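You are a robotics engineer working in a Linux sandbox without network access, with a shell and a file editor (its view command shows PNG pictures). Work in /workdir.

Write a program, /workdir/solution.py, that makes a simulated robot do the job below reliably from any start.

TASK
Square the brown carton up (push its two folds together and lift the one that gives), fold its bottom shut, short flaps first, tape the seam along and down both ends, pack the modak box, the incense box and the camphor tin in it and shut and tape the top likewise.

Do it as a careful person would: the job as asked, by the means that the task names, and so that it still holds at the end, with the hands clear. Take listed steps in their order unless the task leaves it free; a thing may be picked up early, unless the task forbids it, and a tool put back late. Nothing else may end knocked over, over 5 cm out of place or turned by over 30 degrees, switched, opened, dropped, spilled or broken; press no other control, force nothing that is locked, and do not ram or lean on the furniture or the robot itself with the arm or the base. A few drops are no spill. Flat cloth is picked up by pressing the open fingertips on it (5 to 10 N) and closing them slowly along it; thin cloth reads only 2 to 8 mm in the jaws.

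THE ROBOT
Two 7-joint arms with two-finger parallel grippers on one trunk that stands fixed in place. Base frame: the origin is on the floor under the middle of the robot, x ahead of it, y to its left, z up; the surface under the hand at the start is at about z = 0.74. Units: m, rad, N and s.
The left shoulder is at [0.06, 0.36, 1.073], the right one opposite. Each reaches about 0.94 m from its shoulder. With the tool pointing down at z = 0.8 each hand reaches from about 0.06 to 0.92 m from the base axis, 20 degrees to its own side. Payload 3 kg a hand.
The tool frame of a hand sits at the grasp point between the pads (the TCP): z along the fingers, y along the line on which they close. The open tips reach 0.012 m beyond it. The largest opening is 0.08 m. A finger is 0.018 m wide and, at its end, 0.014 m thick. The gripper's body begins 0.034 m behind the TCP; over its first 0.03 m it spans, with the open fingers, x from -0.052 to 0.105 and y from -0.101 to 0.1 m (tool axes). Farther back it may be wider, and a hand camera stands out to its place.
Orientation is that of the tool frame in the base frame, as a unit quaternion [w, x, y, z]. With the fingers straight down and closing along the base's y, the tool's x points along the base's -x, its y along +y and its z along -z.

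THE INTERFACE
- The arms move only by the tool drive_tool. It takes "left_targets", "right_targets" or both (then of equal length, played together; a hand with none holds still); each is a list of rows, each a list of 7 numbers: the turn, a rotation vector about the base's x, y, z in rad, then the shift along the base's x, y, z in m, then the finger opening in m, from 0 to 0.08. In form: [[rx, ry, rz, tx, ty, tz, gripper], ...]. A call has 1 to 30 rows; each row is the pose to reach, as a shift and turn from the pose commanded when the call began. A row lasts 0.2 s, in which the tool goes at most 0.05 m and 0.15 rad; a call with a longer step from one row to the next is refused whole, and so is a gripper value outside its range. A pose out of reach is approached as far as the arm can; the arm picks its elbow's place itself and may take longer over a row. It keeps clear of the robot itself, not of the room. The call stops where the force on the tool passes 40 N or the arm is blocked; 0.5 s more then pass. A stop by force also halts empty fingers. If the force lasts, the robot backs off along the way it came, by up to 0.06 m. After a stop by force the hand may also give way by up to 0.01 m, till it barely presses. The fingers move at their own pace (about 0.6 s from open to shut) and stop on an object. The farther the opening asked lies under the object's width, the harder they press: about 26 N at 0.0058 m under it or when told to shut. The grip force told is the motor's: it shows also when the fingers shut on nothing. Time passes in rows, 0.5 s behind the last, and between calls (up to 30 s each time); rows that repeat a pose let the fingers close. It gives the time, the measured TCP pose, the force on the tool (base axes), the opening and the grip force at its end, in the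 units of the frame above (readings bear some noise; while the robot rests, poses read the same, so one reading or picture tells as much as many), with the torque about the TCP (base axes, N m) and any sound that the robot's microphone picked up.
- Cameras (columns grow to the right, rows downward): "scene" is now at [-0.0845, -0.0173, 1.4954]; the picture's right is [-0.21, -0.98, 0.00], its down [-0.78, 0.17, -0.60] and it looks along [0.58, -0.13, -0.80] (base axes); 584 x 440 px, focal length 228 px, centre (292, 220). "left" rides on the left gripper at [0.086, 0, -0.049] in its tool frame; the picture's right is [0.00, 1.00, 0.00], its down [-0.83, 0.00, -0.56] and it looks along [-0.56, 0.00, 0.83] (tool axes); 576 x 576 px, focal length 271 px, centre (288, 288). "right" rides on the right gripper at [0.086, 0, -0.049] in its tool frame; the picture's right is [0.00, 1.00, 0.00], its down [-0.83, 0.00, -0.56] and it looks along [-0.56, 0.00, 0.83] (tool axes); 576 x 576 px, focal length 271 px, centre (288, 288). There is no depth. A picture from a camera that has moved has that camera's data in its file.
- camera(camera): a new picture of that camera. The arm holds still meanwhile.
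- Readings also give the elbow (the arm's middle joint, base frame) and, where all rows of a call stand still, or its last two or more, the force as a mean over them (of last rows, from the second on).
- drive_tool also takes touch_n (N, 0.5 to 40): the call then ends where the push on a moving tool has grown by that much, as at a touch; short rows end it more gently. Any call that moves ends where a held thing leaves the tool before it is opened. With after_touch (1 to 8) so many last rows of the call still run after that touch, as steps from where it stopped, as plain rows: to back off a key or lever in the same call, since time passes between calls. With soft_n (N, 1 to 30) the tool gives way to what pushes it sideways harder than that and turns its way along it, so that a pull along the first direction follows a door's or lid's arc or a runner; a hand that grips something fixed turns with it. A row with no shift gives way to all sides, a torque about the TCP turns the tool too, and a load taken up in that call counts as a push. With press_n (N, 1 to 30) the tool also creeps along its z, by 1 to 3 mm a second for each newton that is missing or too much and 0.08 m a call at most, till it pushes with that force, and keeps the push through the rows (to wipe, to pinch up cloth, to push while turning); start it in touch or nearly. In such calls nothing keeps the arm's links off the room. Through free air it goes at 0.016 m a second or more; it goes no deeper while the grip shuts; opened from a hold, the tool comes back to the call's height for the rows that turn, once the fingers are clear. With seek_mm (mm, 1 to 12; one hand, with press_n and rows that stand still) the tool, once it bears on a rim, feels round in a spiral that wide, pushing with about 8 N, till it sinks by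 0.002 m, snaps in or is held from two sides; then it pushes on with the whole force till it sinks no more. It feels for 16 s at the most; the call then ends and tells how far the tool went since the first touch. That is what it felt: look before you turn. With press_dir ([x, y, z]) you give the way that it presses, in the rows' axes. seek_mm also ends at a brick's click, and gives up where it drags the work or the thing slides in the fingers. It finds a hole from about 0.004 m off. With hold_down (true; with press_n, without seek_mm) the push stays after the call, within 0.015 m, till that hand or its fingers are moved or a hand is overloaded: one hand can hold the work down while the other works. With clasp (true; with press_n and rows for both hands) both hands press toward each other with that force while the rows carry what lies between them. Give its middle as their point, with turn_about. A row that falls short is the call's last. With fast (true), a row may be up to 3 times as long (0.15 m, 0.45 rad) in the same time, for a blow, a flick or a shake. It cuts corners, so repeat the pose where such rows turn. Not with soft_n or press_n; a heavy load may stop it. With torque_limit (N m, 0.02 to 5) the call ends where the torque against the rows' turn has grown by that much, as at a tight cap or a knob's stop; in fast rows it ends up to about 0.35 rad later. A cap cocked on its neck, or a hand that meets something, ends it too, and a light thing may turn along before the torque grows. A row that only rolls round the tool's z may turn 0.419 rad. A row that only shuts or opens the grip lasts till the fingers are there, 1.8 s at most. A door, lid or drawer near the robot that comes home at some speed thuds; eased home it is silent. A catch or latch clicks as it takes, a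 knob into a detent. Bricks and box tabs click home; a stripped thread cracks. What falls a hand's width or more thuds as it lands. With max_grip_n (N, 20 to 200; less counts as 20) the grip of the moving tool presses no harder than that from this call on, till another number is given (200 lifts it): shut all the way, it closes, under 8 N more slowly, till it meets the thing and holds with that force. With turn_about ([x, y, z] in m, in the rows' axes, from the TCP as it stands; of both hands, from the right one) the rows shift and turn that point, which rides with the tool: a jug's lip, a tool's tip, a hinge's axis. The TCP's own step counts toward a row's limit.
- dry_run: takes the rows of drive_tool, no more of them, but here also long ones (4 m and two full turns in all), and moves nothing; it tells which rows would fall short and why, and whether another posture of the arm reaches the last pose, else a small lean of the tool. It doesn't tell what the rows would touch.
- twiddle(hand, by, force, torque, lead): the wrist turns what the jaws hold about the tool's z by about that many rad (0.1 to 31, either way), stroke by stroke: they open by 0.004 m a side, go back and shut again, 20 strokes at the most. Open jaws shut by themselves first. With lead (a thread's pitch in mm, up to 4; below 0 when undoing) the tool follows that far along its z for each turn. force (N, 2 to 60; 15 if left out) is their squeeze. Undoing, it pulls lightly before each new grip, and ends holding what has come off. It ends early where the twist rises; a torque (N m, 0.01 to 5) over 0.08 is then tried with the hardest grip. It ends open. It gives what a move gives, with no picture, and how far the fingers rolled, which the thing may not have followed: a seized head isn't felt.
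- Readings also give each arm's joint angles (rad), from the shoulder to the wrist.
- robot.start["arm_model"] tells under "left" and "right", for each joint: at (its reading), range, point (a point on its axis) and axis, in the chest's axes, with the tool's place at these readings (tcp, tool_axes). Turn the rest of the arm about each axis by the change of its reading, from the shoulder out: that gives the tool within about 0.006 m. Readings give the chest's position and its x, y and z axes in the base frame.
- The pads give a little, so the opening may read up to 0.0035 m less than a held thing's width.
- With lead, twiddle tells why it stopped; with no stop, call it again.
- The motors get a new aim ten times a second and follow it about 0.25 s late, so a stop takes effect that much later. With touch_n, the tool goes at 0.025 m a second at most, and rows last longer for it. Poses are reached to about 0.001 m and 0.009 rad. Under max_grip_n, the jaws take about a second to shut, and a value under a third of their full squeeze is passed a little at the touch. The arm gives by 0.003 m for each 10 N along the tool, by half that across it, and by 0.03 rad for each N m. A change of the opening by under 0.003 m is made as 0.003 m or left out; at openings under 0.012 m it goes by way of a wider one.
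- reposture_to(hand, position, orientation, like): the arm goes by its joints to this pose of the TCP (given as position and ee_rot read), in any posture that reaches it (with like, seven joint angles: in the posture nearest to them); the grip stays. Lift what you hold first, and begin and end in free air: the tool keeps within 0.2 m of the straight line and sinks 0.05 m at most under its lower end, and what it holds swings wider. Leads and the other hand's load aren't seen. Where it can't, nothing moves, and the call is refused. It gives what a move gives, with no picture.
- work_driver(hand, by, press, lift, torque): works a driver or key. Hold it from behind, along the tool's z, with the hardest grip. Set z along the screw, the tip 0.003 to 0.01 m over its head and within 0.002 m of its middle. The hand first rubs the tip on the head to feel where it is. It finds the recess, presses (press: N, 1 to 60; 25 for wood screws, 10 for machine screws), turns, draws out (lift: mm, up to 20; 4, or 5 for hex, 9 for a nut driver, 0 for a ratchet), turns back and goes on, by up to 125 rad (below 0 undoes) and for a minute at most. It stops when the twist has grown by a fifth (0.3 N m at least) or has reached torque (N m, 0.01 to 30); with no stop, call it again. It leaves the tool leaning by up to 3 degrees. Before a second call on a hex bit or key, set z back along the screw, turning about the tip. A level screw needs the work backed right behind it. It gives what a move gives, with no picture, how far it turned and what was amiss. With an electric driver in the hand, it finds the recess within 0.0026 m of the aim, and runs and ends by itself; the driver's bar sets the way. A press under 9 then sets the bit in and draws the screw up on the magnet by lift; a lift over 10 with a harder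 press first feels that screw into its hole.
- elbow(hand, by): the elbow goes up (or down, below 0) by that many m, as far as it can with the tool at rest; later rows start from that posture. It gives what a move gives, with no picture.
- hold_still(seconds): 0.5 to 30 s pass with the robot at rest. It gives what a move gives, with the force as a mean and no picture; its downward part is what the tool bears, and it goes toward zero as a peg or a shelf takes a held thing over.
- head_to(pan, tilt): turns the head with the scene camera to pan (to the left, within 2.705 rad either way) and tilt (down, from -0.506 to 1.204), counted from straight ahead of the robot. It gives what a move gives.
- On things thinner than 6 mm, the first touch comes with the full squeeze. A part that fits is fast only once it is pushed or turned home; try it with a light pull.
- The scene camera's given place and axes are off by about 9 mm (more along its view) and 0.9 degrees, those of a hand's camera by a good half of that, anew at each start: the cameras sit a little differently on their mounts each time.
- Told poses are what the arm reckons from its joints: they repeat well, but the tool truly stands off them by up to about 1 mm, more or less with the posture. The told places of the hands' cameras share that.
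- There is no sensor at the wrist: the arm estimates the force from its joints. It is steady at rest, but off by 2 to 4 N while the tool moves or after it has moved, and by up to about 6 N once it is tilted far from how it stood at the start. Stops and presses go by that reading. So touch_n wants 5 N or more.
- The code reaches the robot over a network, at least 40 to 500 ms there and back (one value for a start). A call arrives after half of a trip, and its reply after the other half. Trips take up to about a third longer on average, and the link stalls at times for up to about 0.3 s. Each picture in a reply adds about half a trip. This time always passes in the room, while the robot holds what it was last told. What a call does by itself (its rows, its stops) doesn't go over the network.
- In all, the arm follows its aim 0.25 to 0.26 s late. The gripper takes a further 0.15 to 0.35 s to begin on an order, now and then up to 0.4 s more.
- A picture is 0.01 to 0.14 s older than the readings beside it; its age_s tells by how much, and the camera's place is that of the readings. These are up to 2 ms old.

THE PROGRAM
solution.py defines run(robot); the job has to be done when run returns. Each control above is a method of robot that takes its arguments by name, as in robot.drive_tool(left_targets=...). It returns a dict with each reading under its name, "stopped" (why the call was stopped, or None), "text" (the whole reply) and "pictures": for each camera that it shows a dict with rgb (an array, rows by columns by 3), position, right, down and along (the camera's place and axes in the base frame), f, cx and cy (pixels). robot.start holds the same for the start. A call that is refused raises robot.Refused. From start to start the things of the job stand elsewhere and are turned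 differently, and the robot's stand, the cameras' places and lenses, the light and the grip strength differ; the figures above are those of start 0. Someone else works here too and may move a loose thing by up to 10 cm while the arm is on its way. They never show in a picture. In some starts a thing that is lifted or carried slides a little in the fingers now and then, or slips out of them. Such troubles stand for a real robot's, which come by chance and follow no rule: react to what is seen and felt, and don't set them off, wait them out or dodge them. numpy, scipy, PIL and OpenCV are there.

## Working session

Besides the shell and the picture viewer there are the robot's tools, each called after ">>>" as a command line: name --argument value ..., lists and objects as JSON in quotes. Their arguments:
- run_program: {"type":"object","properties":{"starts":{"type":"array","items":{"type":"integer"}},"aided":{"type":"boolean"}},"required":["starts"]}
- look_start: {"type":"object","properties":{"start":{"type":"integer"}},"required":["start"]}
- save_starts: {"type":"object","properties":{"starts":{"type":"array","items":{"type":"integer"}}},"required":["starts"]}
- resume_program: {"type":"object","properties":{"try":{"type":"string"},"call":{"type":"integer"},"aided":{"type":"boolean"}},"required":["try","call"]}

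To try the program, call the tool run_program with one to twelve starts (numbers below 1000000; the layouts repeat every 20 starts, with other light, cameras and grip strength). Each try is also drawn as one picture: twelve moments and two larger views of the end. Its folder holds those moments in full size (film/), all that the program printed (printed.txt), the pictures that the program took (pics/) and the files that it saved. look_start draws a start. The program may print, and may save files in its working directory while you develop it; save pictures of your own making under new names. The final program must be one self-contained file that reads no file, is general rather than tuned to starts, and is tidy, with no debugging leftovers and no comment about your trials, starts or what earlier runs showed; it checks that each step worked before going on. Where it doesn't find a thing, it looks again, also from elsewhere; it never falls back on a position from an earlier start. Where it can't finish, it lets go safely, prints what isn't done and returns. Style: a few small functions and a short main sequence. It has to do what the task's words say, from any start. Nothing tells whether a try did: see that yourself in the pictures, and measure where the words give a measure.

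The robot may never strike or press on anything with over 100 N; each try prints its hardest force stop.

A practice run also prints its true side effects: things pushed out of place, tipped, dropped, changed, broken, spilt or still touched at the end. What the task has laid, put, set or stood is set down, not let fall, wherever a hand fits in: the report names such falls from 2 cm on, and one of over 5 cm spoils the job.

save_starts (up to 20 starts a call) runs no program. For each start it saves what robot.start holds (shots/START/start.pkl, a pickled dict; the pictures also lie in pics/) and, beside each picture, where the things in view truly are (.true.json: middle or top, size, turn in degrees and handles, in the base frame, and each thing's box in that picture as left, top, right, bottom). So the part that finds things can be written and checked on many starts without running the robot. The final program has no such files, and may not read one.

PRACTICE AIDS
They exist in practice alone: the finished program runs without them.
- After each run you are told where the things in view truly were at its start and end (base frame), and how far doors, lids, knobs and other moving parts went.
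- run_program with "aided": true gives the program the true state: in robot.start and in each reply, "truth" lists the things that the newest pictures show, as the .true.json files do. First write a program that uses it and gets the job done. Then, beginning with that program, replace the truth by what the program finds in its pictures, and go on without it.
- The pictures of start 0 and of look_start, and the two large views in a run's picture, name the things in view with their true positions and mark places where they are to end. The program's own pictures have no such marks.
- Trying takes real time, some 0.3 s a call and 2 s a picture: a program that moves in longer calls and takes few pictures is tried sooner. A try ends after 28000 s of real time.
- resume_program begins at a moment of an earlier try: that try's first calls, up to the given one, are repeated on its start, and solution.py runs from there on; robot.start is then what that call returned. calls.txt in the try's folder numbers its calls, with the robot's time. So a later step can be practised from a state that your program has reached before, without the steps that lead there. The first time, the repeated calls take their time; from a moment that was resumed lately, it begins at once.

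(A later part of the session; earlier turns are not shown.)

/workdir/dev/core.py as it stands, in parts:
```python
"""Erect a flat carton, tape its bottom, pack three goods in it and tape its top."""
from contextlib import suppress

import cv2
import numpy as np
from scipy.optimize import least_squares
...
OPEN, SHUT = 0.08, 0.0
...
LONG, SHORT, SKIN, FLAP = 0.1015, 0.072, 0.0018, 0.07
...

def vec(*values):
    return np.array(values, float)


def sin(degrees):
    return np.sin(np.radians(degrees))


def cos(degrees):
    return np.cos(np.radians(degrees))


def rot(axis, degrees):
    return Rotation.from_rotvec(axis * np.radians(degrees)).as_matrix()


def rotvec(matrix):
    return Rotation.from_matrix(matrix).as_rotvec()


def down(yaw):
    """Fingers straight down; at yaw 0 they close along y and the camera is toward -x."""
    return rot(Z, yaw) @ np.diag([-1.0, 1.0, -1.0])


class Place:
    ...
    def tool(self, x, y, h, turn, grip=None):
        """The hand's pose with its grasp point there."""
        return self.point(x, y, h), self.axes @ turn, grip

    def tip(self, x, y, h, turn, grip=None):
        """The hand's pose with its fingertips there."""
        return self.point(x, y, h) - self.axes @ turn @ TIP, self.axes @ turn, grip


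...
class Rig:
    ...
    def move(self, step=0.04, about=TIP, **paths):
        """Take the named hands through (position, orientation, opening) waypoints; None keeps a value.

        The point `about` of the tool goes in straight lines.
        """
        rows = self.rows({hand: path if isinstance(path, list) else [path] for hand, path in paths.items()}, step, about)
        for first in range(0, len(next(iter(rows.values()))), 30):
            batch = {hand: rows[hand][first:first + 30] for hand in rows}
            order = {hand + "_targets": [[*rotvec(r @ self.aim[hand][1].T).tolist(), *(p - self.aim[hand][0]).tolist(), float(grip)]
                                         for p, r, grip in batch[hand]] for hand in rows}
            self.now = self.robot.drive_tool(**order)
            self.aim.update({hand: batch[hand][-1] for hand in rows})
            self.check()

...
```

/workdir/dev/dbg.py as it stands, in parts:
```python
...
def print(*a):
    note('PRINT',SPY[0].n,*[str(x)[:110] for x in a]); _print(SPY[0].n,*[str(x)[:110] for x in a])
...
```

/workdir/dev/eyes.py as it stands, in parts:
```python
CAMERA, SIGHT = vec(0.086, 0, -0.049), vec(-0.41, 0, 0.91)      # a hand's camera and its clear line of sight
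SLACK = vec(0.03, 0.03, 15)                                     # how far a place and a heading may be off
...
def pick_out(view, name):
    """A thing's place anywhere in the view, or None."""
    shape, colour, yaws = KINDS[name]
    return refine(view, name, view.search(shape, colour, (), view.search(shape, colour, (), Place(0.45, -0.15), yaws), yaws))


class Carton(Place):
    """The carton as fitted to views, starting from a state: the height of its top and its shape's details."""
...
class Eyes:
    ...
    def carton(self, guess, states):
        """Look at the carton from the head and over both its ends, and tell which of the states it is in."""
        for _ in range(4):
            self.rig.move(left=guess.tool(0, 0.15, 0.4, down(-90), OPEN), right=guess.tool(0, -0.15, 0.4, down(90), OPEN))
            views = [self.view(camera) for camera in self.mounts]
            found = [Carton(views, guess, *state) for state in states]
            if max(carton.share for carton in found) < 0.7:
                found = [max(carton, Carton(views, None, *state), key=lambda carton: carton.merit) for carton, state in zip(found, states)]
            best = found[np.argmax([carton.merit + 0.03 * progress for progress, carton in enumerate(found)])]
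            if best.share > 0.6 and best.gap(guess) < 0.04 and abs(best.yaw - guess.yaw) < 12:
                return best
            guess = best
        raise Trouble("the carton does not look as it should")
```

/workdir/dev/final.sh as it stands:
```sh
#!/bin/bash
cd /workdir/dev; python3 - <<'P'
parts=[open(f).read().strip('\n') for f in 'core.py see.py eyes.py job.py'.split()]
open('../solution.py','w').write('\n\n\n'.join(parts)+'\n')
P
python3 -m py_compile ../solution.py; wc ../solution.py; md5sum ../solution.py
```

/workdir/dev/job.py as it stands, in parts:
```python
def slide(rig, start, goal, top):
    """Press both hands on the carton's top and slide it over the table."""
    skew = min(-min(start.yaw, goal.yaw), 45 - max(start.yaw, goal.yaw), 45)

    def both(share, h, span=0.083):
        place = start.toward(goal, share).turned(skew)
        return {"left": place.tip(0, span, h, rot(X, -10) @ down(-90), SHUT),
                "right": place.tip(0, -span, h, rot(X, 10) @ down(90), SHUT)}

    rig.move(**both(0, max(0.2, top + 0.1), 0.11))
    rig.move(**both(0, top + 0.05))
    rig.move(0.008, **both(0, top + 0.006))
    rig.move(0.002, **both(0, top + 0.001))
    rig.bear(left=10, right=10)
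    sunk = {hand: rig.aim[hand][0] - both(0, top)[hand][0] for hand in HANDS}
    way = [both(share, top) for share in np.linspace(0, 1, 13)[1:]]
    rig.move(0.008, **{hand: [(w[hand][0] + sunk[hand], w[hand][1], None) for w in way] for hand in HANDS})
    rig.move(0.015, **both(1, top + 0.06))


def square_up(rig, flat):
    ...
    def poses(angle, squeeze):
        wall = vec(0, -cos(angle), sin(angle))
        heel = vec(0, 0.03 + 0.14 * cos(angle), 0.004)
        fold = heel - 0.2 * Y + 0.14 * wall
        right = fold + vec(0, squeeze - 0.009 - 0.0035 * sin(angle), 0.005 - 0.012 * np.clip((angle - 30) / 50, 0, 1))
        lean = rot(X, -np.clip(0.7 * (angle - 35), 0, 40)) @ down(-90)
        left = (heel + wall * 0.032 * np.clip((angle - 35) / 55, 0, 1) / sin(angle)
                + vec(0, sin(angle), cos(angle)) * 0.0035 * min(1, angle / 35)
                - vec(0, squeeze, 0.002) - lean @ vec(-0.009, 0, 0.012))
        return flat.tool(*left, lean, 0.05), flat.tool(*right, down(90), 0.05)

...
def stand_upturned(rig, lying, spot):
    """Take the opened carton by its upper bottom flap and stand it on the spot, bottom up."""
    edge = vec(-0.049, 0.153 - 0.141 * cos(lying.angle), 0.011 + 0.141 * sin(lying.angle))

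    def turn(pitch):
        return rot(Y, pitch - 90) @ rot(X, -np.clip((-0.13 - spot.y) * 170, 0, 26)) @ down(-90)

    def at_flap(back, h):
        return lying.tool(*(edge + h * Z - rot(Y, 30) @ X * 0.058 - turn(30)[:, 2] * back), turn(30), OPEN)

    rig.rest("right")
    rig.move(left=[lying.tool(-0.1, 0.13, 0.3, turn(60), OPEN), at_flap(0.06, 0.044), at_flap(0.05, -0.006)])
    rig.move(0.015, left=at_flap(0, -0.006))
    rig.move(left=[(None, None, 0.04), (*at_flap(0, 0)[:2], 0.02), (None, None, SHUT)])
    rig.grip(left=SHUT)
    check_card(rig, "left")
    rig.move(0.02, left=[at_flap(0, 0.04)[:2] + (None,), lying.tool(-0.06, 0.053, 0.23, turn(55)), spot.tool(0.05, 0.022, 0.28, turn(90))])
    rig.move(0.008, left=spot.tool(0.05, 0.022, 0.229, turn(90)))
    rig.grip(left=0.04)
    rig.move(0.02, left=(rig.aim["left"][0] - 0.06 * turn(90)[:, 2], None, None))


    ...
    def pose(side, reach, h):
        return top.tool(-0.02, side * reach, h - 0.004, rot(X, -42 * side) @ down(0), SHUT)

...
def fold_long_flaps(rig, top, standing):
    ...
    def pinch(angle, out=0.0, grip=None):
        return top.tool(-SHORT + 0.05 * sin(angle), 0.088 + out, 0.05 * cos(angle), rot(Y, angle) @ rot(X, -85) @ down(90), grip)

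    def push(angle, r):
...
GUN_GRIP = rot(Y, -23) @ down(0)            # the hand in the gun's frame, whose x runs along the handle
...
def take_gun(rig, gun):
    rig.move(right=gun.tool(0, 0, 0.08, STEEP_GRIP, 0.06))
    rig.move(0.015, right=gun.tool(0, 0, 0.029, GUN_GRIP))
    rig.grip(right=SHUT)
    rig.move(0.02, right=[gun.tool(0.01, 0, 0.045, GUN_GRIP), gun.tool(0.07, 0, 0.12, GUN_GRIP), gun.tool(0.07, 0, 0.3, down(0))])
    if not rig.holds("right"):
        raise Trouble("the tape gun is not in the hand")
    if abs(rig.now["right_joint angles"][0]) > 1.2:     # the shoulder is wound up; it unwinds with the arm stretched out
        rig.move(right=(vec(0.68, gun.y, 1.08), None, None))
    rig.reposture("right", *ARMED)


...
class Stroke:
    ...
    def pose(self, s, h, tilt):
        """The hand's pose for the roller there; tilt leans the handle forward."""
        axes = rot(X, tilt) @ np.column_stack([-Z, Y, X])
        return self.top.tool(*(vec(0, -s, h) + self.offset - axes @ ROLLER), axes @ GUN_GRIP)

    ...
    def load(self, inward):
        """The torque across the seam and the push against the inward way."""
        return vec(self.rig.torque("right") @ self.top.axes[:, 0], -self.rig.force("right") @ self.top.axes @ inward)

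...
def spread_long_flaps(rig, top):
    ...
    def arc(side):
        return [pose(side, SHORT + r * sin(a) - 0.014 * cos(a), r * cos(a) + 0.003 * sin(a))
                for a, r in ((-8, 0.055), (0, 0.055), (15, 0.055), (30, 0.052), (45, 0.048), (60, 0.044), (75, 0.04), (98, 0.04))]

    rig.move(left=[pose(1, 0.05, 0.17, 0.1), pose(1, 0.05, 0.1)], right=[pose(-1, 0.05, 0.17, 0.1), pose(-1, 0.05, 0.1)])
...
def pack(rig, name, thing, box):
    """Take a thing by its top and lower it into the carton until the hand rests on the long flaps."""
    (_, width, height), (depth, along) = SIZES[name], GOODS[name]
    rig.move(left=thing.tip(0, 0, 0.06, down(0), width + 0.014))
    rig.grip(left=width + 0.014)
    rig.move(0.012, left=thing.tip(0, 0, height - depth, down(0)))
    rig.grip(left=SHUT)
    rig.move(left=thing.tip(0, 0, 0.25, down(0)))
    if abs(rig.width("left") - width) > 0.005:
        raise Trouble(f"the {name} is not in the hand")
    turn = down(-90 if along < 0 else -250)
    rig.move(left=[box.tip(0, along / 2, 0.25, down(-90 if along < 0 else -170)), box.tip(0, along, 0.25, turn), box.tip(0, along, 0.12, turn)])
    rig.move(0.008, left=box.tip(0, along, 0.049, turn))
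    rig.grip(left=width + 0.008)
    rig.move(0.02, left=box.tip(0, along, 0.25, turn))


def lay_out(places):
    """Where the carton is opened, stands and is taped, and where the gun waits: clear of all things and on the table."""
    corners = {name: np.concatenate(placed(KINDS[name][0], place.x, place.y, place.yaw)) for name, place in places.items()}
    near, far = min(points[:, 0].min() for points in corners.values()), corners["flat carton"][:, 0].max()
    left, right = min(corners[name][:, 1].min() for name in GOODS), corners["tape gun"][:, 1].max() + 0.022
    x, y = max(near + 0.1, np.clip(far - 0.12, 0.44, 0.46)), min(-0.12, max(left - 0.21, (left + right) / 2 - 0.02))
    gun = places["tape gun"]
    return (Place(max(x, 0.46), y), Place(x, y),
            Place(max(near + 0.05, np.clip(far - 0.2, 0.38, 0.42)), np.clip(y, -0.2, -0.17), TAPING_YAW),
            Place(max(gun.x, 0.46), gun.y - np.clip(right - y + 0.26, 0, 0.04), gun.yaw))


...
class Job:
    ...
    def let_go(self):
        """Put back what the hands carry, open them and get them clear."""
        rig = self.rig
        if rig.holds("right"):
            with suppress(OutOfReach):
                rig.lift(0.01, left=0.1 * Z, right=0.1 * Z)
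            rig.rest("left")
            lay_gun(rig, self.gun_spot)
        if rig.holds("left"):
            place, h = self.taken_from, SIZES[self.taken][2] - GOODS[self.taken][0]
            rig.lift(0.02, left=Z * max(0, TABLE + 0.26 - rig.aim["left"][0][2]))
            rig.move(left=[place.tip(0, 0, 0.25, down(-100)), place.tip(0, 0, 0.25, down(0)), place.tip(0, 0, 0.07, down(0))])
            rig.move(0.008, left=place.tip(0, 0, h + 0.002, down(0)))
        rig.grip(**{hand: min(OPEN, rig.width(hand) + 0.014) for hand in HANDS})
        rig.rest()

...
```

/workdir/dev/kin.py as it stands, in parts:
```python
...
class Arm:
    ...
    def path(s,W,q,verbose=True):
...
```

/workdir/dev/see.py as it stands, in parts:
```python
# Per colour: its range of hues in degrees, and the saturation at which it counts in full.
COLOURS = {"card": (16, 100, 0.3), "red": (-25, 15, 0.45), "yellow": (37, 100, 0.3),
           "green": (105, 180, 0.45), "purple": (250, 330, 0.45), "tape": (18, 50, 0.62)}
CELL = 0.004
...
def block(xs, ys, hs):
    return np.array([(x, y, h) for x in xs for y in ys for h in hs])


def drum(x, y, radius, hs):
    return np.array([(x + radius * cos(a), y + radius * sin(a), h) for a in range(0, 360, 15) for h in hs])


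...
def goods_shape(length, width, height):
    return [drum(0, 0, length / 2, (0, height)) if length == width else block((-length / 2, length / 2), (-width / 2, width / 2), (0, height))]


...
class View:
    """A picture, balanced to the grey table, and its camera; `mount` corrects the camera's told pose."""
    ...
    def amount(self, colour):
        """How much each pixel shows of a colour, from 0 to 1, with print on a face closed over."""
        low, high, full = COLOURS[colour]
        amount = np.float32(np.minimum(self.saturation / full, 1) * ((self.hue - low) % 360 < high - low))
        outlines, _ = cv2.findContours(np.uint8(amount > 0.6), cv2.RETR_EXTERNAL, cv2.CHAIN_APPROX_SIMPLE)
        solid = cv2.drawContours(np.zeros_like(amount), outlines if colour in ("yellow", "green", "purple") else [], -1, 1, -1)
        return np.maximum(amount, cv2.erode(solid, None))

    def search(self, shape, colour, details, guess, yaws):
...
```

```bash
cd /workdir/dev; python3 - <<'E'
def edit(f,*pairs):
    s=open(f).read()
    for a,b in pairs:
        assert s.count(a)==1,(f,a)
        s=s.replace(a,b)
    open(f,'w').write(s)
edit('core.py',
('''"""Erect a flat carton, tape its bottom, pack three goods in it and tape its top."""''',
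'''"""Erect a flat carton, tape its bottom, pack three goods in it and tape its top.

Things are found by fitting their shapes to the edges of their colours in the pictures. Every move is followed by
a look, and the next move is chosen from what is seen. Lengths are in metres, angles in degrees.
"""'''),
('''def vec(*values):''','''# Frames and motion

def vec(*values):'''),
('''            order = {hand + "_targets": [[*rotvec(r @ self.aim[hand][1].T).tolist(), *(p - self.aim[hand][0]).tolist(), float(grip)]
                                         for p, r, grip in batch[hand]] for hand in rows}
''','''            order = {hand + "_targets": [vec(*rotvec(r @ self.aim[hand][1].T), *(p - self.aim[hand][0]), grip).tolist()
                                         for p, r, grip in batch[hand]] for hand in rows}
'''))
edit('see.py',
('''# Per colour: its range''','''# Shapes, and their fit to pictures

# Per colour: its range'''),
('''    return [drum(0, 0, length / 2, (0, height)) if length == width else block((-length / 2, length / 2), (-width / 2, width / 2), (0, height))]
''','''    if length == width:
        return [drum(0, 0, length / 2, (0, height))]
    return [block((-length / 2, length / 2), (-width / 2, width / 2), (0, height))]
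'''),
('''        outlines, _ = cv2.findContours(np.uint8(amount > 0.6), cv2.RETR_EXTERNAL, cv2.CHAIN_APPROX_SIMPLE)
        solid = cv2.drawContours(np.zeros_like(amount), outlines if colour in ("yellow", "green", "purple") else [], -1, 1, -1)
        return np.maximum(amount, cv2.erode(solid, None))
''','''        if colour in ("card", "red"):
            return amount
        outlines, _ = cv2.findContours(np.uint8(amount > 0.6), cv2.RETR_EXTERNAL, cv2.CHAIN_APPROX_SIMPLE)
        return np.maximum(amount, cv2.erode(cv2.drawContours(np.zeros_like(amount), outlines, -1, 1, -1), None))
'''),
(''', "purple": (250, 330, 0.45), "tape": (18, 50, 0.62)}''',''', "purple": (250, 330, 0.45)}'''))
edit('eyes.py',
('''CAMERA, SIGHT =''','''# Looking

CAMERA, SIGHT ='''),
('''                found = [max(carton, Carton(views, None, *state), key=lambda carton: carton.merit) for carton, state in zip(found, states)]
''','''                found = [max(carton, Carton(views, None, *state), key=lambda carton: carton.merit)
                         for carton, state in zip(found, states)]
'''))
edit('job.py',
('''def slide(rig, start''','''# Handling the carton, the tape gun and the goods

def slide(rig, start'''),
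('''    rig.move(0.02, left=[at_flap(0, 0.04)[:2] + (None,), lying.tool(-0.06, 0.053, 0.23, turn(55)), spot.tool(0.05, 0.022, 0.28, turn(90))])
''','''    rig.move(0.02, left=[at_flap(0, 0.04, SHUT), lying.tool(-0.06, 0.053, 0.23, turn(55)),
                         spot.tool(0.05, 0.022, 0.28, turn(90))])
'''),
('''    def at_flap(back, h):
        return lying.tool(*(edge + h * Z - rot(Y, 30) @ X * 0.058 - turn(30)[:, 2] * back), turn(30), OPEN)
''','''    def at_flap(back, h, grip=OPEN):
        return lying.tool(*(edge + h * Z - rot(Y, 30) @ X * 0.058 - turn(30)[:, 2] * back), turn(30), grip)
'''),
('''(*at_flap(0, 0)[:2], 0.02)''','''at_flap(0, 0, 0.02)'''),
('''        return top.tool(-SHORT + 0.05 * sin(angle), 0.088 + out, 0.05 * cos(angle), rot(Y, angle) @ rot(X, -85) @ down(90), grip)
''','''        turn = rot(Y, angle) @ rot(X, -85) @ down(90)
        return top.tool(-SHORT + 0.05 * sin(angle), 0.088 + out, 0.05 * cos(angle), turn, grip)
'''),
('''    rig.move(0.02, right=[gun.tool(0.01, 0, 0.045, GUN_GRIP), gun.tool(0.07, 0, 0.12, GUN_GRIP), gun.tool(0.07, 0, 0.3, down(0))])
''','''    rig.move(0.02, right=[gun.tool(0.01, 0, 0.045, GUN_GRIP), gun.tool(0.07, 0, 0.12, GUN_GRIP),
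                          gun.tool(0.07, 0, 0.3, down(0))])
'''),
('''        return [pose(side, SHORT + r * sin(a) - 0.014 * cos(a), r * cos(a) + 0.003 * sin(a))
                for a, r in ((-8, 0.055), (0, 0.055), (15, 0.055), (30, 0.052), (45, 0.048), (60, 0.044), (75, 0.04), (98, 0.04))]
''','''        points = zip((-8, 0, 15, 30, 45, 60, 75, 98), (0.055, 0.055, 0.055, 0.052, 0.048, 0.044, 0.04, 0.04))
        return [pose(side, SHORT + r * sin(a) - 0.014 * cos(a), r * cos(a) + 0.003 * sin(a)) for a, r in points]
'''),
('''    turn = down(-90 if along < 0 else -250)
    rig.move(left=[box.tip(0, along / 2, 0.25, down(-90 if along < 0 else -170)), box.tip(0, along, 0.25, turn), box.tip(0, along, 0.12, turn)])
''','''    turning, turn = (down(-90), down(-90)) if along < 0 else (down(-170), down(-250))
    rig.move(left=[box.tip(0, along / 2, 0.25, turning), box.tip(0, along, 0.25, turn), box.tip(0, along, 0.12, turn)])
'''),
('''            rig.move(left=[place.tip(0, 0, 0.25, down(-100)), place.tip(0, 0, 0.25, down(0)), place.tip(0, 0, 0.07, down(0))])
''','''            rig.move(left=[place.tip(0, 0, over, down(yaw)) for over, yaw in ((0.25, -100), (0.25, 0), (0.07, 0))])
'''),
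('''def lay_out(places):''','''# The job

def lay_out(places):'''),
('''            rig.move(0.008, left=place.tip(0, 0, h + 0.002, down(0)))''','''            rig.move(0.008, left=place.tip(0, 0, h + 0.002, down(0)))'''),
('''        right = fold + vec(0, squeeze''','''        right = fold + vec(0, squeeze'''),
)
E
grep -n '"tape"' *.py | head; ./final.sh; python3 - <<'E'
import sys; sys.path.insert(0,'/workdir')
import solution, numpy as np, cv2, pickle
# the shortcut for card/red gives what the general formula gave
a=np.random.rand(50,50).astype('f4'); print(np.array_equal(np.maximum(a,cv2.erode(cv2.drawContours(np.zeros_like(a),[],-1,1,-1),None)),a))
st=pickle.load(open('/workdir/shots/3/start.pkl','rb')); v=solution.View(st['pictures']['scene'],np.zeros(6))
for n in solution.KINDS:
    p=solution.pick_out(v,n); print(n,p and (round(p.x,3),round(p.y,3),round(p.yaw)))
E
```

```text
 1013  5962 48971 ../solution.py
74cd023deba58369a49ea33efbbb1fd9  ../solution.py
True
flat carton (np.float64(0.448), np.float64(-0.195), -2)
tape gun (np.float64(0.422), np.float64(-0.524), 0)
modak box (np.float64(0.362), np.float64(0.135), -99)
incense box (np.float64(0.482), np.float64(0.099), -67)
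camphor tin (np.float64(0.574), np.float64(0.147), -90)
```

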